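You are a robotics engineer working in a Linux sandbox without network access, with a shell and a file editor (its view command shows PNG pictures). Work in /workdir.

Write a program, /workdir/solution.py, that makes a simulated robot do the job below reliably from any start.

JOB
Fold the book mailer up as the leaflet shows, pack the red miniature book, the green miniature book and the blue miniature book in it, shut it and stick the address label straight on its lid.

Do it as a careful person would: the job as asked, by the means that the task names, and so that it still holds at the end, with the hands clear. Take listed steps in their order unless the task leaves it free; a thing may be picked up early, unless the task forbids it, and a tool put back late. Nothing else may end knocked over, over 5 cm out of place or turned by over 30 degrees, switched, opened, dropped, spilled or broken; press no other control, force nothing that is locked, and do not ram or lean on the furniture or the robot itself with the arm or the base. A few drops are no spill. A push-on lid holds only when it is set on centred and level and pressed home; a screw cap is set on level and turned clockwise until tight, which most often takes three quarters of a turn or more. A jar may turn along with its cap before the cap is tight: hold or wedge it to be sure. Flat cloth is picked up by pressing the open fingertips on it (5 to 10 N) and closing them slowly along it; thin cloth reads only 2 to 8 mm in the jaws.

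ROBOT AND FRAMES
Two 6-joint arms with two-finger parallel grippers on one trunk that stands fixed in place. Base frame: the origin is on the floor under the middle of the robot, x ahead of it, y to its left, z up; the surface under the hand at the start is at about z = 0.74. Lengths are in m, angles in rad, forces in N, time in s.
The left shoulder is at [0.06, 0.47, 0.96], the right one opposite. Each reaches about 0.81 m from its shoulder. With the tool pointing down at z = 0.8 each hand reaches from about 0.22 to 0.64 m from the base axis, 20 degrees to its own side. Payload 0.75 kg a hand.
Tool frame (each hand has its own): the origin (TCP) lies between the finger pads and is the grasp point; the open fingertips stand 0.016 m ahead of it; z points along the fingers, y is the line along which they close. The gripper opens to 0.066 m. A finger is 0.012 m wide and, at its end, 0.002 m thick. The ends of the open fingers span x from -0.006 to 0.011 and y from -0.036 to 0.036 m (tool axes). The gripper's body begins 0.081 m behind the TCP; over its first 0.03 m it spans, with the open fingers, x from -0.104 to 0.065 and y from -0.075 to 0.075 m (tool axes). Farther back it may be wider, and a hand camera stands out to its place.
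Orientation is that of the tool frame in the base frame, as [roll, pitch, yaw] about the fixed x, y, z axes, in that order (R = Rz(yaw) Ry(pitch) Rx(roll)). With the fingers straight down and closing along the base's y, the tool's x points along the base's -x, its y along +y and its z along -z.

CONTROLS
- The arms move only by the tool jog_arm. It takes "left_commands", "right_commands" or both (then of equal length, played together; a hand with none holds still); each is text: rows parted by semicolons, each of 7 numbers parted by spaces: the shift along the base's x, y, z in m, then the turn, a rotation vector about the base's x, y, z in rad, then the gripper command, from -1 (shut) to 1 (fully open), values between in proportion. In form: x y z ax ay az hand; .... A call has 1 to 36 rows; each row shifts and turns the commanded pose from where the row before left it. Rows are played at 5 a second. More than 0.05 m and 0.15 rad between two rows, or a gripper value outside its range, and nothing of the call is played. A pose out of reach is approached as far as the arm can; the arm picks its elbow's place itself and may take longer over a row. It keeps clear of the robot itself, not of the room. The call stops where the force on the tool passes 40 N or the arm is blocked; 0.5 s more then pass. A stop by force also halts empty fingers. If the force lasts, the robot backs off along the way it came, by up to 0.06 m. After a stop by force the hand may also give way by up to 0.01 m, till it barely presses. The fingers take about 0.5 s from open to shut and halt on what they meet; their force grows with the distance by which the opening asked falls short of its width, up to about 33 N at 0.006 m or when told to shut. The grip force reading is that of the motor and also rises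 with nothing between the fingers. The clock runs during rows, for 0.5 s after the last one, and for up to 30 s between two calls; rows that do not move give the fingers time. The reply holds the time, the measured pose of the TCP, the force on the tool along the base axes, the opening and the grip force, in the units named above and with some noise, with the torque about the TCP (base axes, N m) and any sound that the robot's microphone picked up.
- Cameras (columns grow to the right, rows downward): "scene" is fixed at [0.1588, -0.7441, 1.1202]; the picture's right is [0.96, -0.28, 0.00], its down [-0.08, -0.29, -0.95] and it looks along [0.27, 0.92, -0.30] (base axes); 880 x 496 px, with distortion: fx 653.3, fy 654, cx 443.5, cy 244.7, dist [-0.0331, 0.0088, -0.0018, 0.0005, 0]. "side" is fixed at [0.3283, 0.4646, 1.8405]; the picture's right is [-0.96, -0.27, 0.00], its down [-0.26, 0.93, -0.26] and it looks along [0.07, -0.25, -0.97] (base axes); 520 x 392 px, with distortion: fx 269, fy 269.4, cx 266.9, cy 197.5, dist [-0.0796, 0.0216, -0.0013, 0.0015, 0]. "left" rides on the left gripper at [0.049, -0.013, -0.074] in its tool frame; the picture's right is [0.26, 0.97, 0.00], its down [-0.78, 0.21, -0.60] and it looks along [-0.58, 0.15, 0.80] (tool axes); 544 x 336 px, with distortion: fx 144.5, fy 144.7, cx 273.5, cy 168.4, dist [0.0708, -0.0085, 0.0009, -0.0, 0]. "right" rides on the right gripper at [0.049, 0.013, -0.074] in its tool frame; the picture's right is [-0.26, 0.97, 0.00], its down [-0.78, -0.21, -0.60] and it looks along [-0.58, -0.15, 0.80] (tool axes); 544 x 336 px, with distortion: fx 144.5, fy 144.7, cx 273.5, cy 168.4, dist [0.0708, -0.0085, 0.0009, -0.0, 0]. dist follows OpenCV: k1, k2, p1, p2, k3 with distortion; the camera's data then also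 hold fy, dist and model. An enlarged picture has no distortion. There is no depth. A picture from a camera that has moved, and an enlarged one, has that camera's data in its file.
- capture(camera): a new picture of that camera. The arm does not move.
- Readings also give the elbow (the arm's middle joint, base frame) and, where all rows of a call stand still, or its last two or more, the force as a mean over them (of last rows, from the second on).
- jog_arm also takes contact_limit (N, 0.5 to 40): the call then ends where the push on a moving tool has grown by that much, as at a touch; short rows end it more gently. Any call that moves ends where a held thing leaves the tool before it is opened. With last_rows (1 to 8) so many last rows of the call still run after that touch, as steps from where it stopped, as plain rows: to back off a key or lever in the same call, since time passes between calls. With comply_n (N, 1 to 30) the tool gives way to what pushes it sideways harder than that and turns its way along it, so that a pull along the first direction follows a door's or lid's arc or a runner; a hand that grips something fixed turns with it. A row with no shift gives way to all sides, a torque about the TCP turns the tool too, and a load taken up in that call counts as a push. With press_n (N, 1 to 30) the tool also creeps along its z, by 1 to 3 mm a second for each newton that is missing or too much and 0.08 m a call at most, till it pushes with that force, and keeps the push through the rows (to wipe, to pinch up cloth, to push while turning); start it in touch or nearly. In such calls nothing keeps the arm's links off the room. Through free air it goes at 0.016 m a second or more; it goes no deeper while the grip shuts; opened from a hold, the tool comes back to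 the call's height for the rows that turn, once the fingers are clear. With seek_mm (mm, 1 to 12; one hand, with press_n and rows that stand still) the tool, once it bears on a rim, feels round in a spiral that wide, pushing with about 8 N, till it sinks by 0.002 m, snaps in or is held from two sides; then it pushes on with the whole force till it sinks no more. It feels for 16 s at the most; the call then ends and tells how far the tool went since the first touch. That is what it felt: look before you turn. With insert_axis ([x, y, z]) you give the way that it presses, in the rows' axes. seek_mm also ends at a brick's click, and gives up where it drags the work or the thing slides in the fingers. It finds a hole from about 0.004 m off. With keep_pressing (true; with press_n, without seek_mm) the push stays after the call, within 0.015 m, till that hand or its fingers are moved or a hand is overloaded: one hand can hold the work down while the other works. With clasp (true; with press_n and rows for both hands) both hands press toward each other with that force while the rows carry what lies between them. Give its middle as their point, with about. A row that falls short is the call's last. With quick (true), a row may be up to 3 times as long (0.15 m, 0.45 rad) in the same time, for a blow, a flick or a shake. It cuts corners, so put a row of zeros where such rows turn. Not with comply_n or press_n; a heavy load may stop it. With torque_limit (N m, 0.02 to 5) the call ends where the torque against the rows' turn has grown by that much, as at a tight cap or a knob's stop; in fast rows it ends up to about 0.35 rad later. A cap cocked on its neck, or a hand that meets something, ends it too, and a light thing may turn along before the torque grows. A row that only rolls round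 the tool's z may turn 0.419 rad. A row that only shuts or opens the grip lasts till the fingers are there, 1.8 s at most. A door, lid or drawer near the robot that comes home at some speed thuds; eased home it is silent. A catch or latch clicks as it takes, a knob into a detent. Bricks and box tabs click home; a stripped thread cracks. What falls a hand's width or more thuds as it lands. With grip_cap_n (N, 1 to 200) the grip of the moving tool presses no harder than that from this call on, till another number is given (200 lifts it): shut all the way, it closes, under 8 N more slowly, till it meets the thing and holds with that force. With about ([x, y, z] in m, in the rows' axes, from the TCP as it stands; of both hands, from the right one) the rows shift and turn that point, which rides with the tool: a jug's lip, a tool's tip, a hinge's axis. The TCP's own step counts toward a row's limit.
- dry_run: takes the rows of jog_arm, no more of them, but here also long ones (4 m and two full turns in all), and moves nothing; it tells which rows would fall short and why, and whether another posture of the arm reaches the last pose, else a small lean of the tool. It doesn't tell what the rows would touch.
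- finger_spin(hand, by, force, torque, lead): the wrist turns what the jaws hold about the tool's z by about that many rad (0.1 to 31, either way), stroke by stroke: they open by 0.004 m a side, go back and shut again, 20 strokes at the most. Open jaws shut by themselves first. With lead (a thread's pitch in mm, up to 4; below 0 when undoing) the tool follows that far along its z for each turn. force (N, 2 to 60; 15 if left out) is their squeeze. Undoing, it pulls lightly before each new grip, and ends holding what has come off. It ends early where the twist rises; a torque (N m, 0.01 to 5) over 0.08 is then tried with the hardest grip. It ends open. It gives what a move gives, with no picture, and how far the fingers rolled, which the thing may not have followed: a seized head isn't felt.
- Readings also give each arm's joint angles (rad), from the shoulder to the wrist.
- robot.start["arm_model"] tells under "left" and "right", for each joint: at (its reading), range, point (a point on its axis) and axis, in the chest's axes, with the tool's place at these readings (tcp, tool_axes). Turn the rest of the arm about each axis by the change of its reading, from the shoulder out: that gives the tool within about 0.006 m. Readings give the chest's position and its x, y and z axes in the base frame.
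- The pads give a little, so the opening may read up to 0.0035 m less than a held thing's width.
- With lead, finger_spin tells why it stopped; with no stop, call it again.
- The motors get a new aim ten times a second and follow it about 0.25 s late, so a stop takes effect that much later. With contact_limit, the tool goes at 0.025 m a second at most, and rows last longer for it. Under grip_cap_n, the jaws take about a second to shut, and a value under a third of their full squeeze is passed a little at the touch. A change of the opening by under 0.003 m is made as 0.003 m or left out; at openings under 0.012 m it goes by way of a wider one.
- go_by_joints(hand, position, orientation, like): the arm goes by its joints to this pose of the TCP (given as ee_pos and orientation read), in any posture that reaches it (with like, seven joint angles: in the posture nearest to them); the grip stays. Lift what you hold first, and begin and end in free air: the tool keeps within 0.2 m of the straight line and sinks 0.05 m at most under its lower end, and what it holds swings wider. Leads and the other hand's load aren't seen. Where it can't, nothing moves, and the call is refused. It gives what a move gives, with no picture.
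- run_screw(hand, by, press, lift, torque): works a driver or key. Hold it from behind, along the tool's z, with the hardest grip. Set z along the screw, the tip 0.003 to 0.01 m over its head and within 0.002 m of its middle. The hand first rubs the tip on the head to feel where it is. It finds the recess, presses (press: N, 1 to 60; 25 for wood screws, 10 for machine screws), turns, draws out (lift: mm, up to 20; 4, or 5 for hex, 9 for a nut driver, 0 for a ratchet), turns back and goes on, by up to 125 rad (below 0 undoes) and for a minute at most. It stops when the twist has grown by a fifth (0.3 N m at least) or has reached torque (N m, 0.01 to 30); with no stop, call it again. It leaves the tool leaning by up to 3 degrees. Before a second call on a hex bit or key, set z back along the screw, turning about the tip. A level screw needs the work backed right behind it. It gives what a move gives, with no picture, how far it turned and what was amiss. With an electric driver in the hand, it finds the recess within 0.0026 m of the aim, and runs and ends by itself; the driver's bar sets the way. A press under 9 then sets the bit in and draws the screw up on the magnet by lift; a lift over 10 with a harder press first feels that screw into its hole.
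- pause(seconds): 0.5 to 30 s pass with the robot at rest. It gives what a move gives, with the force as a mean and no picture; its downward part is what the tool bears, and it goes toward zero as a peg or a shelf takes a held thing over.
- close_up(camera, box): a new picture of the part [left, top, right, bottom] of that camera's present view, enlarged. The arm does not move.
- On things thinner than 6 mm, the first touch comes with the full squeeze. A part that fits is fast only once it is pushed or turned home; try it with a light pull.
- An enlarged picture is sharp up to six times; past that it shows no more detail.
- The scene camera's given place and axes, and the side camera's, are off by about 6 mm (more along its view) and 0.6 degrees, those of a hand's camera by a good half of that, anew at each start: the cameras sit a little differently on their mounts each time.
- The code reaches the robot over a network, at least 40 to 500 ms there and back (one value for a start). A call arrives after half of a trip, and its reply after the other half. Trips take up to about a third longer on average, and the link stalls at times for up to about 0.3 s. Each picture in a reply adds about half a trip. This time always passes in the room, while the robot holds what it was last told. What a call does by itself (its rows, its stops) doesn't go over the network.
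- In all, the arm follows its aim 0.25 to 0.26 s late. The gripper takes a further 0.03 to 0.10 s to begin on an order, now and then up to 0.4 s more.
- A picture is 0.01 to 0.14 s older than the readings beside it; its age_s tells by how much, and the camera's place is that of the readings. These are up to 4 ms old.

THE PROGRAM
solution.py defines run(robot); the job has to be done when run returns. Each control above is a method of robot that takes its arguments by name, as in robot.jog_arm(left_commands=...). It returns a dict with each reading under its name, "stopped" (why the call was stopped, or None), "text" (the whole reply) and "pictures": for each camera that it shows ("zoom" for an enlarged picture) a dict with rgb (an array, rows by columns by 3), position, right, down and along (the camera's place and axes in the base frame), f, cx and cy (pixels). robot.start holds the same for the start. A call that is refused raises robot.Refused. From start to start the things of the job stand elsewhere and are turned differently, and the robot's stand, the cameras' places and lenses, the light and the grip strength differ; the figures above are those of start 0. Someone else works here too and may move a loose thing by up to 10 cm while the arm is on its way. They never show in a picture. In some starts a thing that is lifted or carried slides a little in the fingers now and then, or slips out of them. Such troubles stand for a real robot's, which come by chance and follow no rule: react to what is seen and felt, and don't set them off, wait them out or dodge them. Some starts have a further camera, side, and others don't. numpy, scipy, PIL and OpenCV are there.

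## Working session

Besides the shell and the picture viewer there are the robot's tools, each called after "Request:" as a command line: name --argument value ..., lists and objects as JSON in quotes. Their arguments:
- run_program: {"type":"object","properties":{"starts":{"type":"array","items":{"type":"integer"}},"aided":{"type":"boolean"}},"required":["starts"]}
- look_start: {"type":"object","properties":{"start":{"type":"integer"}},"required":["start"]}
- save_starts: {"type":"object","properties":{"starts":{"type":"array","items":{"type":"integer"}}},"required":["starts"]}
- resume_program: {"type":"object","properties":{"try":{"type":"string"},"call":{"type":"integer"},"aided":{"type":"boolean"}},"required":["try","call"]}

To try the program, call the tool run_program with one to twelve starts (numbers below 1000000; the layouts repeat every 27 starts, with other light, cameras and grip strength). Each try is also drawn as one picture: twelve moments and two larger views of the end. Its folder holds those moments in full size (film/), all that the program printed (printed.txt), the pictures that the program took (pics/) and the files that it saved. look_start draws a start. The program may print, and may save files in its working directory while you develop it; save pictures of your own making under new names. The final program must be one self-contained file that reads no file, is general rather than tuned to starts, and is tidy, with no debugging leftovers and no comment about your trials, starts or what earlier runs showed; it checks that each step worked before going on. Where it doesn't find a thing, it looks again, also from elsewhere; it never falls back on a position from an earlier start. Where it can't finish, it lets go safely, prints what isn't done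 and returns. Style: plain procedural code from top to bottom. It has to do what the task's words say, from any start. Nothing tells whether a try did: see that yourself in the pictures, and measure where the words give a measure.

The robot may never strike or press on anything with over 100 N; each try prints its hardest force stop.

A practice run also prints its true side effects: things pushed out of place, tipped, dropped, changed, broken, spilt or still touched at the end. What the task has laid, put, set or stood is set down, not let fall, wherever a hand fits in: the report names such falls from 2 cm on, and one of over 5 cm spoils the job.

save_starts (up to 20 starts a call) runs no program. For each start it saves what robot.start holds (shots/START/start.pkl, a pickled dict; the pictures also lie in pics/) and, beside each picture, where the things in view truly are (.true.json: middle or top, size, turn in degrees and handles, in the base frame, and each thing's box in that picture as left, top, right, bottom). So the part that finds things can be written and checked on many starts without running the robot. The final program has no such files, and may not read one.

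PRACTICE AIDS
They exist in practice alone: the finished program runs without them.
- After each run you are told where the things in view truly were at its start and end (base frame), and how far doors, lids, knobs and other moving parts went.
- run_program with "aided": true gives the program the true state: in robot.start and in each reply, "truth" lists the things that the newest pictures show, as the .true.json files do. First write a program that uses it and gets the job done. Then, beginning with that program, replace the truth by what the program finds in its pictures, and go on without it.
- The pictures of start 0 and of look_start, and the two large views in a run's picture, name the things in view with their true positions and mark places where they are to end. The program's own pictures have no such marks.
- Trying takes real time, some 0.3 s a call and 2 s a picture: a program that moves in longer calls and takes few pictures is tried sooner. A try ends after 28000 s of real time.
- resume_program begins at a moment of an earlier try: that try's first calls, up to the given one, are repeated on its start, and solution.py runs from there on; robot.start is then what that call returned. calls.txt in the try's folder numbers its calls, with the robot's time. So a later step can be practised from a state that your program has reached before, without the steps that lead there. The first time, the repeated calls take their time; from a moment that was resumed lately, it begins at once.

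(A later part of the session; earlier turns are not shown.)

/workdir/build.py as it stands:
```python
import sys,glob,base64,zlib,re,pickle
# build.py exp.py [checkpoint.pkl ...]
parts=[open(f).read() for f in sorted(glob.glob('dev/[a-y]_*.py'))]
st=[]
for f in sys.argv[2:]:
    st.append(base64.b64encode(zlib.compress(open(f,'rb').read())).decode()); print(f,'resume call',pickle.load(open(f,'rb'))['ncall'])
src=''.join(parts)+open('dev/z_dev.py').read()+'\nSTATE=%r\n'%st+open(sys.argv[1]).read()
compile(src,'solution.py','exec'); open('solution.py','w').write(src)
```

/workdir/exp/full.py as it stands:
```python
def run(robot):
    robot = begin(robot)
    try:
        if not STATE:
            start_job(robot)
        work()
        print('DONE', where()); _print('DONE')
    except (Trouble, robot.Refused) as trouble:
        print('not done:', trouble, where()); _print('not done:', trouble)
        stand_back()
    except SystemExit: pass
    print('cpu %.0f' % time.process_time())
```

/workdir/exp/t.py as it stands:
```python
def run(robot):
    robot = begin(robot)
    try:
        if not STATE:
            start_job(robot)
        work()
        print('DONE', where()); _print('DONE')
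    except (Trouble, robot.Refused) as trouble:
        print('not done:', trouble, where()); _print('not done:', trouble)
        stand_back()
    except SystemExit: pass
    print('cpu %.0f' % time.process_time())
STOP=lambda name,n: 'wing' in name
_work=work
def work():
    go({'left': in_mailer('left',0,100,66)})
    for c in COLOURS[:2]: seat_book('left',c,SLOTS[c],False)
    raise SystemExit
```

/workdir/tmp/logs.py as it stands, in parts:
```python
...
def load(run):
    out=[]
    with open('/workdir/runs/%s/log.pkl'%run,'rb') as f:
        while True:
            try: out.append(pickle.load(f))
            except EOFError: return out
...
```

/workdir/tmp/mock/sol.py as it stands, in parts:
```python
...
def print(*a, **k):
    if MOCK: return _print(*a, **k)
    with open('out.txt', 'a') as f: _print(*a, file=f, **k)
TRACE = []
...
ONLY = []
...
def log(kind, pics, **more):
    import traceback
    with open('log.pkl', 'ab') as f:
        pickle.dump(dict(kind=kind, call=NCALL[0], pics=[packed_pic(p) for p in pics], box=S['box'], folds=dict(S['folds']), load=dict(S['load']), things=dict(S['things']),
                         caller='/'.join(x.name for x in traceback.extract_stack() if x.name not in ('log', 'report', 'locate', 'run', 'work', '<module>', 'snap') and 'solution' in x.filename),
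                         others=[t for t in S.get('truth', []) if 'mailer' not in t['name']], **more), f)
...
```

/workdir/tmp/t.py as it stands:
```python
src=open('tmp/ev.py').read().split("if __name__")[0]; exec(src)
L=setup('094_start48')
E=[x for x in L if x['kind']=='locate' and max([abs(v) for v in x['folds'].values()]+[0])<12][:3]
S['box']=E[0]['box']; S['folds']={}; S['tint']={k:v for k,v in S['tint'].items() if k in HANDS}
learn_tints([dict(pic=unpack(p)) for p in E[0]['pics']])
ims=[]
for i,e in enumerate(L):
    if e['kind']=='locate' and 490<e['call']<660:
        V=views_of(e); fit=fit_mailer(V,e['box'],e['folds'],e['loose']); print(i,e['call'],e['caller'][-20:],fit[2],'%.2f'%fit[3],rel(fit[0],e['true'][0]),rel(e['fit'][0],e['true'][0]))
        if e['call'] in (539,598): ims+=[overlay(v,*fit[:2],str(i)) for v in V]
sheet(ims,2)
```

```bash
cd /workdir && for s in 54 56 57 58 62 63 64 65 67 68; do grep -m1 -E '>> roll the left' runs/102_start$s/out.txt | cut -c25-130 | tr '\n' ' '; grep -E 'squeezed|top pressed' runs/102_start$s/out.txt | head -3 | sed 's/top pressed \([0-9]*\)[^ ]*/T\1/' | tr -s ' ' | tr '\n' ' '; echo; done; sed -n '/raise the front wall/,/raise the left wall/p' runs/102_start63/out.txt | cut -c1-150 | grep -v plan
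```

```text
 [204, 346s] 406,54,-92 B88 F90 LBE91 LFE99 LO46 LT27 LW-24 RBE-28 RFE-39  squeezed 9.5  T102 [104. -21.5 65.2]  squeezed 9.5 
 [214, 395s] 396,62,-92 B87 F90 LBE96 LFE90 LO45 LT27 LW-20 RBE-28 RFE-40 RW-13  squeezed 9.6  T102 [103. -23.3 65.1]  squeezed 9.6 
 [214, 349s] 383,-16,-90 B83 F91 LBE95 LFE100 LO47 LT26 LW-24 RBE-18 RFE-39 RW-14  squeezed 9.0  T102 [102.5 -21.4 65.6]  squeezed 9.6 
 [207, 346s] 399,2,-92 B86 F91 LBE95 LFE97 LO44 LT27 LW-22 RBE-24 RFE-40 RW-13  squeezed 9.9  T103 [103.6 -23.2 64.6]  squeezed 12.8 
 [196, 355s] 424,43,-89 B87 F90 LBE87 LFE101 LO47 LT27 LW-24 RBE-29 RFE-37  squeezed 9.4  T101 [101.5 -24.2 65.1]  squeezed 9.4 
 [275, 422s] 354,23,-107 B83 F91 LBE96 LFE87 LO48 LT27 LW-24 RBE-11 RFE-40  squeezed 9.0  T104 [104.6 -22.8 65.4]  squeezed 9.0 
 [203, 375s] 404,34,-91 B86 F89 LBE95 LFE100 LO47 LT26 LW-15 RBE-25 RFE-38 RW6  squeezed 9.5  T104 [102.8 -22. 64.8]  squeezed 9.5 
 [201, 332s] 412,42,-86 B86 F91 LBE88 LFE89 LO41 LT26 LW-14 RBE-27 RFE-38 RW6  squeezed 9.6  T102 [105.7 -21.5 64.4]  squeezed 9.9 
 [205, 419s] 447,24,-94 B88 F91 LBE100 LFE102 LO46 LT26 LW-24 RBE-32 RFE-14  squeezed 9.4  T102 [104.4 -22.3 64.1]  squeezed 9.4 
 [222, 396s] 405,71,-91 B88 F91 LBE96 LFE100 LO47 LT27 LW-24 RBE-30 RFE-41  squeezed 9.5  T101 [101.2 -23.3 64.8]  squeezed 9.5 
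>> raise the front wall [132, 188s] 365,67,-102 B34 LW13
    ~ 139 aise_front/bring/slide/c m[-1,0,0] n189 s0.94  | e[-1,0,0] 
    ~ 145 raise_front/bring m[-11,-3,-4] n203 s0.91 tilt0 | e[-1,1,0] 
    ~ 152 aise_front/bring/slide/c m[0,0,0] n190 s0.93  | e[0,1,0] 
    ~ 158 raise_front/bring m[-4,4,-1] n208 s0.90 tilt0 | e[-1,0,0] 
    ~ 165 raise_front/c m[0,0,0] n192 s0.76 tilt1 | e[-1,0,0] 
    ~ 173 raise_front m[1,4,2] n155 s0.76  | e[-2,0,0] 
    ~ 194 raise_front m[2,3,0] n173 s0.70 F91 LFE-40 RFE-40 | e[0,2,0] 
    ~ 204 aise_front/crease_back/c m[1,0,0] n150 s0.78 B30 | e[1,2,0] 
    ~ 221 raise_front/crease_back m[-2,-22,5] n431 s0.75 B74 F95 LW-13 LBE-13 RBE-11 | e[0,0,0] 
>> fold the left back ear in [221, 324s] 428,59,-68 B74 F95 LBE-13 LFE-40 LW-13 L-5 RBE-11 RFE-39
    ~ 228 ing/carry/steady_front/c m[0,-1,0] n324 s0.85  | e[1,-1,0] 
    ~ 235 fold_ear/bring m[-2,-2,0] n230 s0.84 tilt1 | e[0,0,0] 
    ~ 240 fold_ear/bring m[-1,-1,0] n211 s0.74 tilt1 | e[0,-1,0] 
    ~ 246 fold_ear/pinch_flap/c m[1,0,0] n67 s0.66  | e[1,0,0] 
    ~ 252 fold_ear m[-1,0,1] n234 s0.74 LBE95 B88 | e[0,0,0] 
>> fold the left front ear in [252, 382s] 349,22,-105 B88 F92 LBE95 LFE-39 LW-12 RBE-13 RFE-40
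    ~ 258 fold_ear/pinch_flap/c m[-1,1,0] n118 s0.86  | e[-1,1,0] 
    ~ 264 fold_ear m[2,1,-2] n228 s0.84 LFE87 B85 | e[-1,-1,0] 
>> raise the left wall [264, 400s] 351,21,-107 B85 F91 LBE96 LFE87 LW-11 RBE-12 RFE-40
```

```bash
cd /workdir && for d in runs/094_start* runs/102_start*; do echo -n "${d#runs/} "; grep -E '^    ~ [0-9]+ [a-z_/]*crease_back m' $d/out.txt | sed 's/.*crease_back//; s/n[0-9]* s[0-9.]*//' | cut -c1-70 | tr '\n' ' '; grep -E '^    ~ [0-9]+ fold_ear m' $d/out.txt | head -2 | grep -oE ' B[0-9]+' | tr -d '\n'; grep -m1 -E '>> roll the left' $d/out.txt | grep -oE ' B[0-9]+' | tr -d '\n'; echo " $(grep -c stroke $d/out.txt)"; done
```

```text
094_start28  m[-4,-30,8]  B52 F94 LW3 LBE-2 RBE-2 | e[-1,0,0]   m[1,-6,-1]  B88 F82 RW-14 LBE-28 RBE-26 | e[0,-1,0]   B89 B86 B84 2
094_start31  m[3,-11,-3]  B82 F83 RW-11 LBE-28 RBE-25 | e[0,-1,0]   0
094_start32  m[-1,-11,3]  B81 F81 LW-18 LBE-28 RBE-28 | e[0,0,0]   B90 B88 B86 2
094_start33  m[-2,-10,2]  B81 F82 LW-15 LBE-27 RBE-25 | e[0,0,0]   B91 B88 B85 2
094_start36  m[-4,-14,4]  B79 F83 LW-20 LBE-20 RBE-21 | e[-1,0,0]   0
094_start39  m[2,-8,-2]  B82 F82 RW-14 LBE-29 RBE-24 | e[0,0,0]   B94 B92 B88 2
094_start48  m[3,-13,-3]  B81 F84 RW-10 LBE-25 RBE-19 | e[0,0,0] RW=-16(+6)  B93 B92 B88 2
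094_start52  m[-2,-8,2]  B84 F83 LW-12 LBE-33 RBE-31 | e[0,0,0]   B92 B89 B87 6
102_start54  m[-2,-10,2]  B82 F82 LW-15 LBE-28 RBE-30 | e[0,0,0]   B93 B90 B88 2
102_start56  m[2,-13,-3]  B80 F82 RW-13 LBE-29 RBE-26 | e[0,0,0]   B94 B91 B87 2
102_start57  m[3,-9,-3]  B82 F84 RW-13 LBE-18 RBE-18 | e[1,0,0]   B89 B85 B83 2
102_start58  m[2,-10,-2]  B81 F82 RW-13 LBE-28 RBE-21 | e[0,-1,0]   B92 B89 B86 2
102_start62  m[-2,-9,2]  B84 F81 LW-17 LBE-25 RBE-29 | e[0,0,0]   B93 B89 B87 2
102_start63  m[-2,-22,5]  B74 F95 LW-13 LBE-13 RBE-11 | e[0,0,0]   B88 B85 B83 12
102_start64  m[-2,-15,4]  B77 F82 LW-10 LBE-25 RBE-23 | e[0,0,0]   B92 B90 B86 2
102_start65  m[-2,-14,3]  B81 F81 LW-14 LBE-26 RBE-26 | e[0,0,0]   B93 B89 B86 2
102_start67  m[-3,-13,3]  B79 F71 LW-15 LBE-31 RBE-36 | e[0,-1,0] LFE=-16(-24)  B92 B89 B88 2
102_start68  m[-2,-15,4]  B78 F81 LW-13 LBE-24 RBE-30 | e[0,0,0]   B93 B91 B88 2
```

```bash
cd /workdir && cat exp/full.py > exp/t.py; cat >> exp/t.py <<'E'
STOP=lambda name,n: n>1 or 'right' in name
_sq=squeeze_wall
def squeeze_wall(hand):
    TRACE[:]=['side','left top','left inner','back']; ONLY[:]=['back','front','left']
    _sq(hand)
E
python3 build.py exp/t.py runs/102_start63/ck_275.pkl
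```

```text
runs/102_start63/ck_275.pkl resume call 275
```

Request:
resume_program --try "102_start63" --call 275 --aided true

```text
start 63: the program ran to its end; ended at 502 s after 93 calls; force stops 0; side effects: none; picture: runs/103_start63/film.png
truly, at the start (base frame, m): book mailer middle [0.35, 0.075, 0.741], turned -123.0 degrees; miniature book middle [0.506, 0.328, 0.76], turned -40.0 degrees; book mailer inside top [0.353, 0.073, 0.743], turned -123.0 degrees; miniature book middle [0.571, 0.415, 0.76], turned -37.0 degrees; miniature book middle [0.636, 0.501, 0.76], turned -34.0 degrees; address label middle [0.396, -0.253, 0.815], turned -104.0 degrees; book mailer left inner wall middle [0.46, 0.247, 0.741], turned to -0.0 degrees (shut 90.0, open 0.0); book mailer left front ear middle [0.347, 0.222, 0.741], turned to -0.0 degrees (shut 90.0, open 0.0); book mailer right outer wall middle [0.278, -0.039, 0.741], turned to -0.0 degrees (shut 90.0, open 0.0); book mailer left wall top middle [0.441, 0.219, 0.741], turned to -0.0 degrees (shut 90.0, open 0.0); book mailer right wall top middle [0.259, -0.068, 0.741], turned to -0.0 degrees (shut 90.0, open 0.0); book mailer right back ear middle [0.353, -0.072, 0.741], turned to 0.0 degrees (shut 90.0, open 0.0); book mailer right front ear middle [0.215, 0.016, 0.741], turned to -0.0 degrees (shut 90.0, open 0.0); book mailer right inner wall middle [0.241, -0.097, 0.741], turned to -0.0 degrees (shut 90.0, open 0.0); book mailer left outer wall middle [0.423, 0.189, 0.741], turned to -0.0 degrees (shut 90.0, open 0.0); book board middle [0.571, 0.415, 0.746], turned -37.0 degrees
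truly, at the end (base frame, m): book mailer middle [0.344, 0.064, 0.741], turned -84.0 degrees; miniature book middle [0.506, 0.33, 0.76], turned -40.0 degrees; book mailer inside top [0.348, 0.064, 0.743], turned -84.0 degrees; miniature book middle [0.571, 0.416, 0.76], turned -37.0 degrees; miniature book middle [0.637, 0.502, 0.76], turned -34.0 degrees; address label middle [0.396, -0.253, 0.815], turned -104.0 degrees; book mailer left lid wing middle [0.406, 0.185, 0.852], turned to -13.3 degrees (shut 90.0, open 0.0); book mailer right lid wing middle [0.423, -0.044, 0.853], turned to 0.8 degrees (shut 90.0, open 0.0); book mailer left wall top middle [0.33, 0.207, 0.793], turned to 41.1 degrees (shut 90.0, open 0.0); book mailer left inner wall middle [0.333, 0.178, 0.807], turned to 69.6 degrees (shut 90.0, open 0.0); book mailer left outer wall middle [0.332, 0.187, 0.766], turned to 49.5 degrees (shut 90.0, open 0.0); book mailer left front ear middle [0.306, 0.16, 0.771], turned to 89.5 degrees (shut 90.0, open 0.0); book mailer left back ear middle [0.368, 0.168, 0.775], turned to 86.4 degrees (shut 90.0, open 0.0); book mailer right inner wall middle [0.364, -0.139, 0.743], turned to 0.4 degrees (shut 90.0, open 0.0); book mailer right front ear middle [0.29, -0.059, 0.772], turned to -41.4 degrees (shut 90.0, open 0.0); book mailer right wall top middle [0.361, -0.105, 0.742], turned to -0.4 degrees (shut 90.0, open 0.0)
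truly, parts that move: book mailer left inner wall turns from 90 (shut) to 0 (open) degrees: -0 at the start, -0.4 to 119 on the way, 69.6 at the end; book mailer left front ear turns from 90 (shut) to 0 (open) degrees: -0 at the start, -77.1 to 172 on the way, 89.5 at the end; book mailer right outer wall turns from 90 (shut) to 0 (open) degrees: -0 at the start, -0 to 4.9 on the way, 0.8 at the end; book mailer left wall top turns from 90 (shut) to 0 (open) degrees: -0 at the start, -0.3 to 76.2 on the way, 41.1 at the end; book mailer right wall top turns from 90 (shut) to 0 (open) degrees: -0 at the start, -0.4 to 0.3 on the way, -0.4 at the end; book mailer right back ear turns from 90 (shut) to 0 (open) degrees: 0 at the start, -28.5 to 0.1 on the way, -11.1 at the end; book mailer right front ear turns from 90 (shut) to 0 (open) degrees: -0 at the start, -77.1 to -0 on the way, -41.4 at the end; book mailer right inner wall turns from 90 (shut) to 0 (open) degrees: -0 at the start, -0 to 0.4 on the way, 0.4 at the end
```

```bash
cd /workdir && cut -c1-150 runs/103_start63/out.txt | head -24
```

```text
>> roll the left wall in [275, 422s] 354,23,-107 B83 F91 LBE96 LFE87 LO48 LT27 LW-24 RBE-11 RFE-40
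   plan roll_stances left 18 [340.  60. -85.]
    ~ 279 roll_flap/bring m[3,0,0] n135 s0.63 tilt2 | e[0,-2,1] 
   plan roll_stances left 17 None
    ~ 282 roll_flap/c m[-3,2,-1] n112 s0.74  | e[-3,-1,0] LW=-13(-11)
  285 squeeze_wall:1738 box 3,1,-0 B80 F91 LBE92 LFE91 LI78 LO90 LT76 | l [88, -24, 28] g28.1 F[-4, 2, 0]
  287 squeeze_wall:1739 box 3,1,-0 B80 F91 LBE92 LFE91 LI98 LO90 LT73 | l [93, -24, 14] g17.4 F[-1, 1, 3]
  289 squeeze_wall:1741 box 3,1,-0 B80 F91 LBE90 LFE90 LI112 LO90 LT68 | l [97, -23, 15] g8.5 F[3, -2, 2]
  291 squeeze_wall:1742 box -0,-2,1 B80 F91 LBE90 LFE90 LI119 LO90 LT61 | l [99, -29, 15] g9.1 F[-16, 7, -13]
   squeezed 9.1
  293 squeeze_wall:1746 box -1,-2,1 B80 F91 LBE90 LFE90 LI118 LO90 LT62 | l [100, -27, 18] g8.1 F[5, -6, 0]
   stroke 8
  295 roll_flap:1765 box -1,-2,1 B80 F91 LBE90 LFE90 LI118 LO90 LT62 | l [100, -27, 18] g8.9 F[0, -2, 0]
   misfit 6
  297 roll_flap:1766 box -1,-2,1 B80 F91 LBE90 LFE90 LI118 LO90 LT62 | l [101, -28, 21] g8.9 F[-7, 3, -15]
   misfit 6
  299 roll_flap:1767 box -1,-2,1 B80 F91 LBE90 LFE90 LI118 LO90 LT62 | l [101, -28, 21] g8.9 F[-6, 2, -15]
  301 roll_flap:1768 box -1,-1,1 B80 F90 LBE90 LFE90 LI114 LO90 LT65 | l [101, -27, 8] g9.3 F[-1, -2, 14]
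   stroke 12
  303 roll_flap:1765 box -1,-1,1 B80 F90 LBE90 LFE90 LI114 LO90 LT66 | l [101, -27, 7] g8.9 F[-2, -1, 13]
   misfit 8
  305 roll_flap:1766 box -3,-4,2 B80 F90 LBE90 LFE90 LI114 LO90 LT66 | l [103, -29, 20] g9.3 F[-1, 0, -15]
   misfit 8
  307 roll_flap:1767 box -3,-3,2 B80 F90 LBE90 LFE90 LI114 LO90 LT65 | l [103, -28, 21] g8.8 F[0, -1, -13]
```

```bash
cd /workdir && cat > tmp/moves.py <<'E'
import sys,glob,pickle,numpy as np
for d in sorted(glob.glob('runs/094_start*')+glob.glob('runs/102_start*')):
    f=open(d+'/log.pkl','rb'); first={}; out=[]
    while True:
        try: e=pickle.load(f)
        except EOFError: break
        if e['kind']=='find' and e['result'] is not None and e['z']>.765 and ('take_' in e['caller'] or 'start_job' in e['caller']):
            c=e['colour']; r=e['result']
            if c in first and np.linalg.norm(r[:2]-first[c][:2])>.008: out.append('%s@%d %.0fmm'%(c,e['call'],1000*np.linalg.norm(r[:2]-first[c][:2])))
            first[c]=r
        if e['kind']=='locate' and e['caller'].endswith('confirm') and np.linalg.norm((e['fit'][0]-e['box'])[:2])>.012: out.append('box@%d %.0fmm'%(e['call'],1000*np.linalg.norm((e['fit'][0]-e['box'])[:2])))
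    print(d[5:],out)
E
python3 tmp/moves.py; grep -h -B3 'not in the hand' runs/102_start*/out.txt | cut -c1-150 | grep -v '>>'; grep -hE 'label (seen|held)|^    label' runs/102_start{54,56,64,68}/out.txt | cut -c1-90
```

```text
094_start28 []
094_start31 []
094_start32 []
094_start33 ['red@330 88mm']
094_start36 []
094_start39 ['box@643 16mm']
094_start48 ['box@517 14mm', 'box@539 15mm', 'box@649 15mm']
094_start52 ['box@505 13mm']
102_start54 []
102_start56 []
102_start57 ['green@370 9mm']
102_start58 []
102_start62 []
102_start63 []
102_start64 []
102_start65 ['blue@430 52mm']
102_start67 []
102_start68 []
    ~ 346 pack_book/bring m[-1,-3,0] n133 s0.66 tilt1 | e[-1,-2,0] LW=-18(-7)
   plan pack_stances left 16 None
   grip 0.0
trying to pack the red book: the book is not in the hand
--
   plan pack_stances left 42 None
   grip 0.0
trying to pack the blue book: the book is not in the hand
   label seen [ 8.1 -2.2  0.3]
    label [ 8.8 -3.9 92. ] 0.6 22
   label held (np.float64(177.17870204825502), array([ 18.1, -35.5]))
   label seen [ 5.6 -1.6  0.8]
    label [ 5.1 -3.1 64. ] 0.5 3
   label seen [ 5.6 -1.5  1. ]
    label [ 5.6 -2.5 64. ] 0.5 3
   label seen [ 7.8  3.  -0.7]
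    label [ 9.1  2.  95. ] -0.1 21
   label held (np.float64(178.19575770662706), array([ 18.6, -37. ]))
   label seen [10.2 -0.7  1.7]
    label [10.4 -1.4 64. ] 1.9 3
   label seen [10.3 -0.7  2. ]
    label [10.1 -1.4 64. ] 2.0 3
   label seen [4.9 1.7 0.6]
    label [ 6.5  0.6 96. ] 0.5 21
   label held (np.float64(179.88272849649263), array([ 20.7, -36.1]))
   label seen [10.4 -1.2  2.4]
    label [10.2 -1.7 64. ] 2.3 3
   label seen [10.4 -1.   2.1]
    label [10.7 -1.8 64. ] 2.4 3
   label seen [5.9 2.6 0.3]
    label [ 7.2  0.6 96. ] 0.6 21
   label held (np.float64(177.20460433647392), array([ 19.5, -37.4]))
   label seen [ 6.9 -1.3 -1.9]
    label [ 6.9 -2.8 64. ] -2.5 3
   label seen [ 6.5 -1.3 -1.7]
    label [ 7.1 -2.6 64. ] -2.5 3
```

View /workdir/runs/102_start64/film.png

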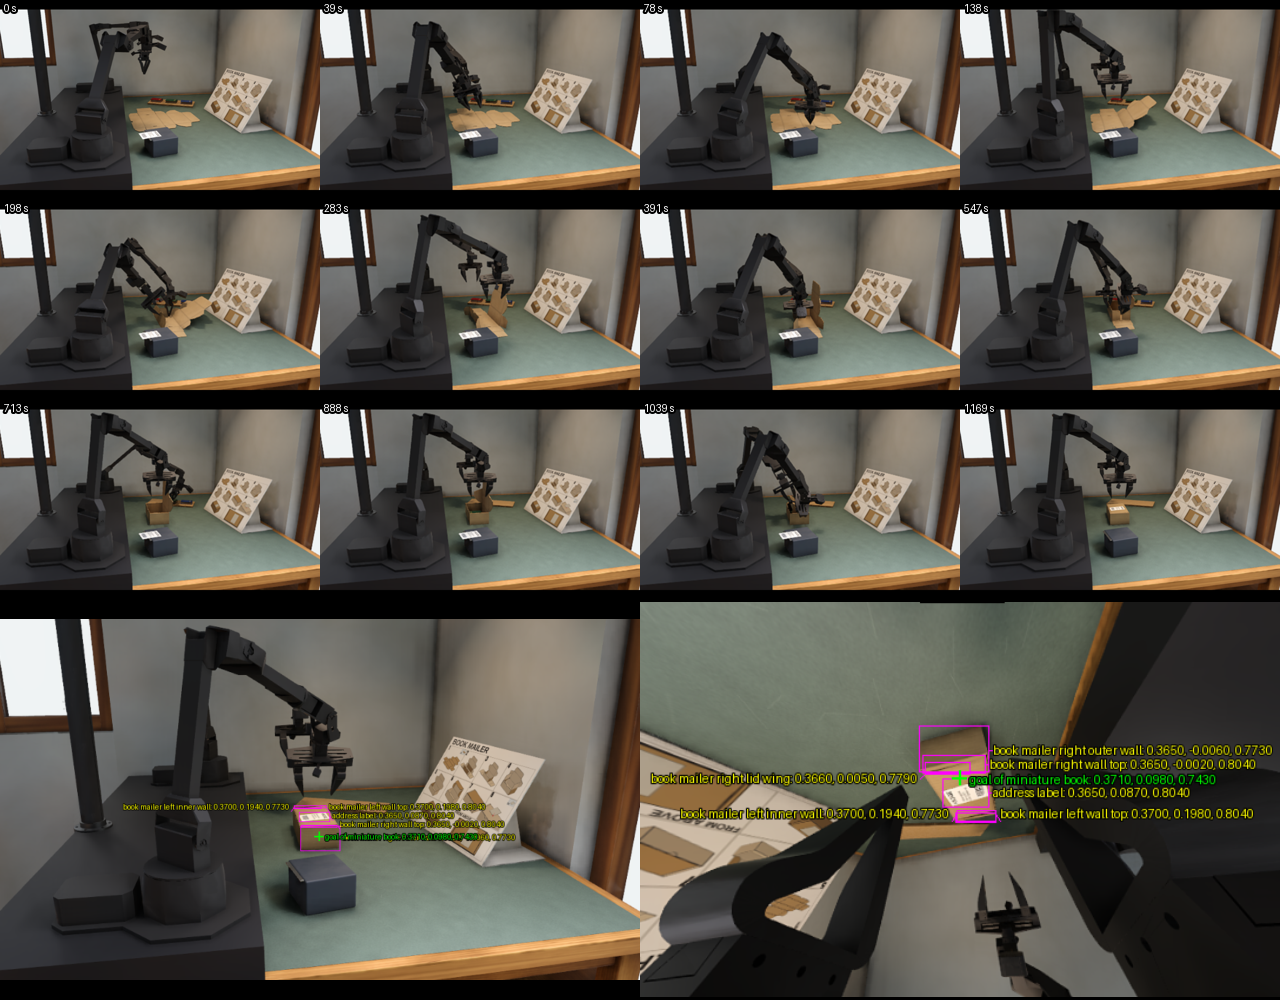

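```bash
cd /workdir; ls runs/102_start64/pics | tail -8; ls *.png tmp/*leaf* 2>/dev/null | head; ls runs/00[1-4]*/pics | head -30 | tr '\n' ' '
```

```text
669_left.json
669_left.png
670_left.json
670_left.png
672_zoom.json
672_zoom.png
673_zoom.json
673_zoom.png
runs/003_start0/pics: 000_left.json 000_left.png 000_right.json 000_right.png 000_scene.json 000_scene.png 000_side.json 000_side.png 001_zoom.json 001_zoom.png 002_zoom.json 002_zoom.png 003_zoom.json 003_zoom.png 004_zoom.json 004_zoom.png 005_zoom.json 005_zoom.png 006_zoom.json 006_zoom.png 007_zoom.json 007_zoom.png 008_zoom.json 008_zoom.png 009_zoom.json 009_zoom.png 010_zoom.json 010_zoom.png  
```

```bash
cd /workdir && python3 - <<'E'
import cv2,glob,numpy as np
ims=[]
for s in (54,64,68):
    f=sorted(glob.glob('runs/102_start%d/pics/*_left.png'%s))[-1]; im=cv2.imread(f)
    ims.append(cv2.resize(im[20:230,130:430],None,fx=1.7,fy=1.7))
cv2.imwrite('tmp/a.png',np.hstack(ims))
E
cat dev/e_cam.py dev/f_cal.py
```

```text
# ---------------------------------------------------------------- cameras

CARD_WARMER = 0.11


def pixels(pic, c):
    """Pixels of points given in the camera's axes."""
    x = c[..., :2] / np.maximum(c[..., 2:], 1e-3)
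    if 'dist' in pic:
        k1, k2, p1, p2, _ = pic['dist']
        a, b = x[..., 0], x[..., 1]
        r2 = np.minimum(a * a + b * b, 5)
        k = 1 + k1 * r2 + k2 * r2 * r2
        x = np.stack([a * k + 2 * p1 * a * b + p2 * (r2 + 2 * a * a), b * k + p1 * (r2 + 2 * b * b) + 2 * p2 * a * b], -1)
    return x * [pic['f'], pic.get('fy', pic['f'])] + [pic['cx'], pic['cy']]


def rays(pic, xy):
    """Directions, in the camera's axes, of the rays through pixels."""
    lens = np.array([[pic['f'], 0, pic['cx']], [0, pic.get('fy', pic['f']), pic['cy']], [0, 0, 1]])
    x = cv2.undistortPoints(xy.reshape(-1, 1, 2).astype('f8'), lens, np.array(pic.get('dist', [0] * 5), float))[:, 0]
    return unit(np.c_[x, np.ones(len(x))])


def given_pose(pic):
    U, _, V = np.linalg.svd(np.array([pic['right'], pic['down'], pic['along']]).T)
    return np.array(pic['position'], float), U @ V


def camera_pose(pic, cal=None):
    """Where the camera truly was, by the calibration."""
    name = pic['camera']
    cal = S['cal'][name] if cal is None else cal
    if name not in HANDS:
        p, R = given_pose(pic)
        return p + cal[:3], turn(cal[3:]) @ R
    p, R = true_pose(name, pic['q'][name], cal)
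    offset, axes = S['mount'][name]
    return p + R @ (offset + cal[12:15]), R @ turn(cal[15:18]) @ axes


def sample(image, xy, outside=0.0):
    return map_coordinates(image, [xy[..., 1], xy[..., 0]], order=1, mode='constant', cval=outside)


def sample_at(pic, image, points, outside=0.0):
    """The image's values where the points appear in it."""
    p, R = camera_pose(pic)
    c = (points - p) @ R
    return np.where(c[..., 2] > 0.35 * np.linalg.norm(c, axis=-1), sample(image, pixels(pic, c), outside), outside)


def colours(pic, blur=0.7):
    """Brightness, and how much redder and how much less blue than the bare table each pixel is."""
    red, green, blue = cv2.split(cv2.GaussianBlur(pic['rgb'].astype('f4'), (0, 0), blur))
    warm, yellow = S['tint'].get(pic['camera'], (0, 0))
    return np.maximum(red, np.maximum(green, blue)), (red - green) / (red + green + 10) - warm, (green - blue) / (green + blue + 10) - yellow


def card_or_table(pic):
    """For each pixel: 1 for card, -1 for the table, 0 where it is too dark or too colourful to tell."""
    bright, warm, yellow = colours(pic, 1.0)
    sure = np.clip((bright - 30) / 25, 0, 1) * np.clip((0.22 - yellow) / 0.05, 0, 1) * np.clip((0.2 - np.abs(warm - 0.05)) / 0.04, 0, 1)
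    return np.clip((warm - CARD_WARMER / 2) / 0.03, -1, 1) * sure


def arm_depth(pic):
    """For each pixel, the distance to the arms, where they are in view."""
    height, width = pic['rgb'].shape[:2]
    grid = np.stack(np.meshgrid(np.arange(1.5, width, 4), np.arange(1.5, height, 4)), -1)
    p, R = camera_pose(pic)
    middles, radii = [], []
    for hand in HANDS:
        count = 2 * len(FINGER_BALLS) if hand == pic['camera'] else None
        for column, values in zip((middles, radii), balls(hand, pic['q'][hand], pic['gap'][hand])):
            column.extend(values[:count])
    c, radii = (np.array(middles) - p) @ R, np.array(radii) * 1.1
    along = rays(pic, grid) @ c.T
    depth = np.where(((c * c).sum(1) - along ** 2 < radii ** 2) & (along > 0), along, 9).min(1).reshape(grid.shape[:2])
    return cv2.resize(cv2.erode(depth.astype('f4'), np.ones((3, 3))), (width, height), interpolation=cv2.INTER_NEAREST)


def note_arms(pic, name):
    """Note in a picture which camera took it and how the arms stood."""
    pic.update(camera=name, q=dict(S['q']), gap={hand: S['reply'][hand + '_finger_gap'] for hand in HANDS})
    if name in HANDS:
        p, R = given_pose(pic)
        offset, axes = S['mount'][name]
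        q = solve(name, p - R @ axes.T @ offset, R @ axes.T, S['q'][name])
        pic['q'][name] = S['q'][name] if q is None else q
    return pic


def start_cameras(start):
    """Note how the cameras are mounted, and the colour that the table has in each."""
    S.update(mount={}, tint={}, lens={})
    table = np.stack(np.meshgrid(np.arange(0.3, 0.62, 0.005), np.arange(-0.45, 0.62, 0.005), TABLE), -1)
    for name, pic in start['pictures'].items():
        if name in HANDS:
            p, R = given_pose(pic)
            P, Q = S['read'][name]
            S['mount'][name] = (Q.T @ (p - P), Q.T @ R)
        else:
            S['cal'][name] = np.zeros(6)
        S['lens'][name] = dict(note_arms(pic, name))
        bright, warm, yellow = [sample_at(pic, image, table) for image in colours(pic, 1.5)]
        lit = bright > 50
        greener = lit & (warm <= np.percentile(warm[lit], 60))
        S['tint'][name] = np.array([np.median(warm[greener]), np.median(yellow[greener])], 'f4')


def look(name, points=None):
    """A new picture; enlarged round the points where they take up little of the camera's view."""
    if points is not None:
        lens = dict(S['lens'][name], q=S['q'])
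        p, R = camera_pose(lens)
        xy = pixels(lens, (points - p) @ R)
        size = np.array(lens['rgb'].shape[1::-1])
        low, high = np.clip(xy.min(0), 0, size), np.clip(xy.max(0), 0, size)
        half = max(((high - low) / size).max(), 0.25) * size / 2
        if half[0] < 0.33 * size[0]:
            middle = np.clip((low + high) / 2, half, size - half)
            box = [int(x) for x in (*(middle - half), *(middle + half))]
            return note_arms(S['robot'].close_up(camera=name, box=box)['pictures']['zoom'], name)
    return note_arms(S['robot'].capture(camera=name)['pictures'][name], name)


def level(z):
    """A level surface: the function that gives its points for their x and y."""
    return lambda xy: np.concatenate([xy, np.full_like(xy[..., :1], z)], -1)


def find_shape(views, outlines, surface, low, high, cell, yaws):
    """Where between two corners outlines on a surface best match views (picture, likeness): place and score."""
    radius = int(max(np.linalg.norm(outline, axis=1).max() for outline in outlines) / cell) + 6
    x, y = np.meshgrid(*[np.arange(a - radius * cell, b + (radius + 1) * cell, cell) for a, b in zip(low, high)])
    total = sum(sample_at(pic, likeness, surface(np.dstack([x, y]))) for pic, likeness in views).astype('f4')
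    best = (-np.inf, None)
    for yaw in yaws:
        shape = np.zeros((2 * radius + 1,) * 2, 'u1')
        for outline in outlines:
            corners = outline @ about_z(yaw)[:2, :2].T / cell + radius
            cv2.fillPoly(shape, [np.round(corners * 16).astype('i4')], 1, shift=4)
        template = (2.0 * shape - cv2.dilate(shape, np.ones((11, 11)))) / shape.sum()
        _, score, _, at = cv2.minMaxLoc(cv2.matchTemplate(total, template.astype('f4'), cv2.TM_CCORR))
        if score > best[0]:
            best = (score, np.array([x[0, at[0] + radius], y[at[1] + radius, 0], yaw]))
    return best[1], best[0]


def edge_profile(image, x, across, span):
    """The image's values along lines across an edge, in half-pixel steps."""
    steps = np.arange(-span, span + 0.1, 0.5)
    return sample(image, x[:, None] + steps[:, None] * across[:, None], np.nan)


def strongest(strength, span):
    """For each line of edge strengths: where the peak lies, in pixels from the middle, and its height."""
    rows, i = np.arange(len(strength)), strength[:, 1:-1].argmax(1) + 1
    a, b, c = strength[rows, i - 1], strength[rows, i], strength[rows, i + 1]
    return (i + np.clip(0.5 * (a - c) / (a - 2 * b + c - 1e-6), -1, 1)) / 2 - span, b


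def outline_drop(pic, x, across, span):
    """How sharply card gives way to table along lines across an edge."""
    redness = edge_profile(pic['redness'], x, across, span + 0.5)
    card = edge_profile(pic['card'], x, across, span + 3)
    return np.nan_to_num((redness[:, :-2] - redness[:, 2:]) * (card[:, :-12] > 0.2) * (card[:, 12:] < -0.2))


def mark_card(pic):
    red, green, blue = cv2.split(cv2.GaussianBlur(pic['rgb'].astype('f4'), (0, 0), 0.7))
    pic.update(card=card_or_table(pic), redness=red - 0.4 * (green + blue), light=np.log(red + green + blue + 40))


# ---------------------------------------------------------------- calibrating on the flat blank

ARM_SPREAD = np.r_[np.radians([0.6, 0.5, 0.6, 2.5, 2.0, 2.0]), [4 * MM] * 3, np.radians([0.25, 0.25, 0.4]),
                   [4 * MM] * 3, np.radians([0.3] * 3)]
FIXED_SPREAD = np.r_[[8 * MM] * 3, np.radians([0.6] * 3)]


def guess_blank(pics):
    """Place and turn of the flat blank, by matching its silhouette on the table."""
    views = [(pic, card_or_table(pic)) for pic in pics]
    outlines = [panel['outline'] for panel in PANELS.values()]
    return find_shape(views, outlines, level(TABLE + 2 * HALF), (0.15, -0.25), (0.55, 0.35), 5 * MM, np.radians(np.arange(-180, 180, 3)))[0]


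def sight_blank(pic, reach):
    """The camera's pose over the flat blank from its outline, searched for so many degrees round."""
    o, B = box_frame()
    p, R = camera_pose(pic)
    p, R = B.T @ (p - o), B.T @ R
    points, normals = EDGE[EDGE_BEYOND < 0] + HALF * UP, EDGE_OUT[EDGE_BEYOND < 0]
    mark_card(pic)
    pairs = np.stack([points - 8 * MM * normals, points + 8 * MM * normals])[:, ::2] - p
    grid = np.radians(np.arange(-reach, reach + 0.1, 1.5))
    swings = Rotation.from_rotvec(np.stack(np.meshgrid(grid, grid, grid), -1).reshape(-1, 3)).as_matrix()
    c = pairs[:, None] @ (swings @ R)
    values = sample(cv2.GaussianBlur(pic['card'], (0, 0), pic['f'] / 100), pixels(pic, c)) * (c[..., 2] > 0.02)
    R = swings[(values[0] - values[1]).sum(1).argmax()] @ R
    moved = np.zeros(6)
    prior = np.diag([1 / 0.01 ** 2] * 3 + [1 / 0.03 ** 2] * 3)
    for span in (12, 10, 8, 7, 5, 4, 3, 3):
        c = (points - p) @ R
        x = pixels(pic, c)
        across = unit(pixels(pic, c + cross(normals, UP) @ R * MM) - x + 1e-9)[:, ::-1] * [-1, 1]
        across *= np.sign(((pixels(pic, c + normals @ R * MM) - x) * across).sum(1))[:, None]
        miss, drop = strongest(outline_drop(pic, x, across, span), span)
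        good = (drop > 3) & (c[:, 2] > 0.02) & (c[:, 2] > 0.4 * np.linalg.norm(c, axis=1))
        J = np.stack([((pixels(pic, (points - p - e[:3]) @ (turn(e[3:]) @ R)) - x) * across).sum(1) / 1e-5
                      for e in np.eye(6) * 1e-5], 1)
        step = np.zeros(6)
        for scale in (1, 0.7, 0.5, 0.35, 0.25, 0.2, 0.2):
            w = good / (1 + ((miss - J @ step) / (span * scale)) ** 2) ** 2
            step = np.linalg.solve((J.T * w) @ J + prior * span / 3, (J.T * w) @ miss - prior @ moved * span / 3)
        moved += step
        p, R = p + step[:3], turn(step[3:]) @ R
    return dict(pic=pic, p=p, R=R, info=(J.T * w) @ J, used=int((w > 0.3).sum()))


def calibrate(sights):
    """Adjust the arms', the cameras' and the blank's places to all sights; returns each sight's misfit."""
    names = list(S['cal'])
    spread = np.concatenate([ARM_SPREAD if n in HANDS else FIXED_SPREAD for n in names])
    cuts = np.cumsum([len(S['cal'][n]) for n in names])[:-1]
    floor = np.diag([0.4 * MM] * 3 + [np.radians(0.08)] * 3) ** 2
    weights = [np.linalg.cholesky(np.linalg.inv(np.linalg.inv(s['info'] + np.eye(6)) + floor)).T for s in sights]

    def misfits(x):
        cal = dict(zip(names, np.split(x[3:] * spread, cuts)))
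        o, B = box_frame(x[:3] * 0.01)
        out = []
        for sight, weight in zip(sights, weights):
            p, R = camera_pose(sight['pic'], cal[sight['pic']['camera']])
            out.append(weight @ np.r_[sight['p'] - B.T @ (p - o), turn_of(sight['R'] @ R.T @ B)])
        return np.array(out)

    def residuals(x):
        m = misfits(x)
        size = np.linalg.norm(m, axis=1, keepdims=True) + 1e-9
        return np.r_[(m * np.sqrt(np.log1p((size / 5) ** 2)) * 5 / size).ravel(), x[3:]]

    x = np.r_[S['box'] / 0.01, np.concatenate([S['cal'][n] for n in names]) / spread]
    x = least_squares(lambda x: np.r_[misfits(x).ravel(), x[3:]], x, method='lm', xtol=1e-4, max_nfev=400).x
    if np.linalg.norm(misfits(x), axis=1).max() > 5:
        x = least_squares(residuals, x, method='lm', xtol=1e-4, max_nfev=1500).x
    S['box'] = x[:3] * 0.01
    S['cal'].update(zip(names, np.split(x[3:] * spread, cuts)))
    return np.linalg.norm(misfits(x), axis=1)


def learn_tints(sights):
    """Set each camera's colour cast by the colour of the table beside the blank."""
    o, B = box_frame()
    pairs = np.stack([EDGE + out * MM * EDGE_OUT for out in (-10, 14)])[:, EDGE_BEYOND < 0] @ B.T + o
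    for name in S['tint']:
        pics = [sight['pic'] for sight in sights if sight['pic']['camera'] == name]
        bright, warm, yellow = np.concatenate([[sample_at(pic, image, pairs) for image in colours(pic)] for pic in pics], -1)
        bare = (bright > 50).all(0) & (warm[0] > warm[1] + 0.04)
        if bare.sum() > 20:
            S['tint'][name] += [np.median(warm[1, bare]), np.median(yellow[1, bare])]


def survey_pose(hand, x, y, z, azimuth, lean, roll):
    """A tool pose over the blank, given for the right hand and mirrored for the left."""
    s = SIDE[hand]
    return np.array([x, y * s + np.clip(S['box'][1], -0.04, 0.04), z]), pointing(azimuth * s, lean, roll * s), OPEN


def survey():
    """Find the flat blank and calibrate the arms and cameras on it; begin again if it is moved meanwhile."""
    pics = list(S['robot'].start['pictures'].values())
    for _ in range(4):
        S['box'] = guess_blank(pics)
        for hand in HANDS:
            jump(hand, posture(hand, *survey_pose(hand, 0.33, -0.22, 0.96, 40, 5, 0)[:2]))
        pics = [look(name) for name in S['lens']]
        S['box'] = guess_blank(pics)
        sights = [sight_blank(pic, 7.5) for pic in pics]
        calibrate(sights)
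        learn_tints(sights)
        for view in [(0.30, -0.15, 0.88, 90, 30, 0), (0.42, -0.16, 0.86, 120, 25, 60), (0.44, -0.14, 0.88, 80, 5, -70),
                     (0.33, -0.12, 0.87, 0, 25, -50), (0.30, -0.16, 0.85, 50, 0, 10)]:
            go({hand: survey_pose(hand, *view) for hand in HANDS})
            pics = [look(hand) for hand in HANDS]
            sights += [sight_blank(pic, 3) for pic in pics]
            misfit = calibrate(sights)
        S['sights'] = sights  # DEV
        print([s['used'] for s in sights], misfit.round(1))  # DEV
        if sum(s['used'] < 40 or m > 4 for s, m in zip(sights, misfit) if s['pic']['camera'] in HANDS) < 2:
            return learn_tints(sights)
        S['cal'] = {name: 0 * cal for name, cal in S['cal'].items()}
    raise Trouble('the flat mailer was not found')
```

View /workdir/tmp/a.png

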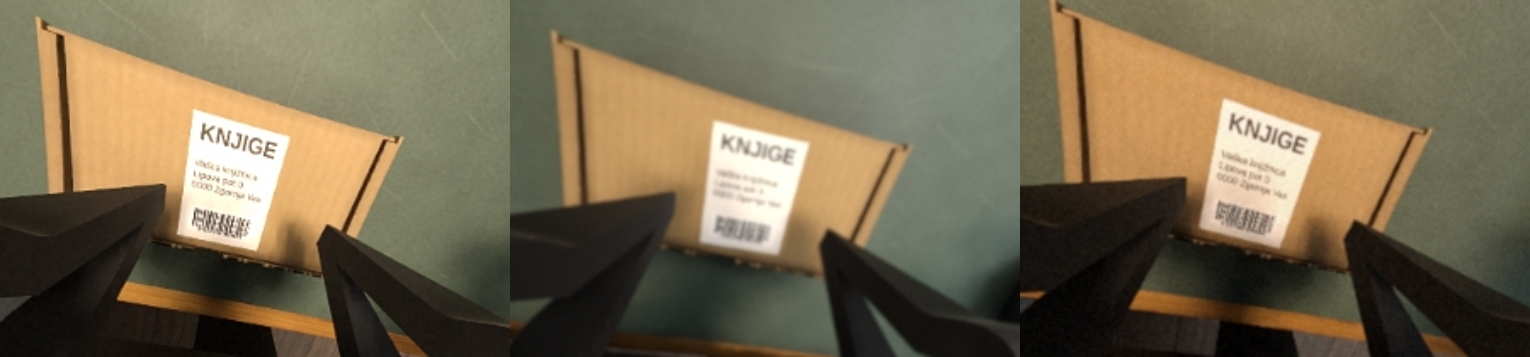

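```bash
cd /workdir && for r in 102_start54:35 102_start65:41 094_start48:35; do d=runs/${r%:*}; grep -B6 'not in the hand' $d/out.txt | grep -E 'TEXT|grip' | cut -c1-160; done; head -3 runs/102_start54/calls.txt | cut -c1-200; sed -n '352,362p' runs/102_start54/calls.txt | cut -c1-110; grep -h TEXT runs/102_start*/out.txt | sed 's/TEXT [0-9]* //; s/[0-9.]\+/N/g' | cut -c1-110 | sort | uniq -c | sort -rn | head
```

```text
   grip 0.0
   grip 0.0
   TEXT 328 ['heard: click']
   grip 0.0
   grip 0.0
1 1.6 s go_by_joints
2 3.7 s go_by_joints
3 3.9 s capture
352 625.6 s jog_arm
353 626.6 s jog_arm
354 627.7 s jog_arm
355 628.9 s jog_arm
356 630.0 s jog_arm
357 630.8 s jog_arm
358 634.5 s jog_arm
359 635.4 s jog_arm
360 636.2 s jog_arm
361 637.7 s jog_arm
362 638.5 s jog_arm
     18    ['heard: click']
```

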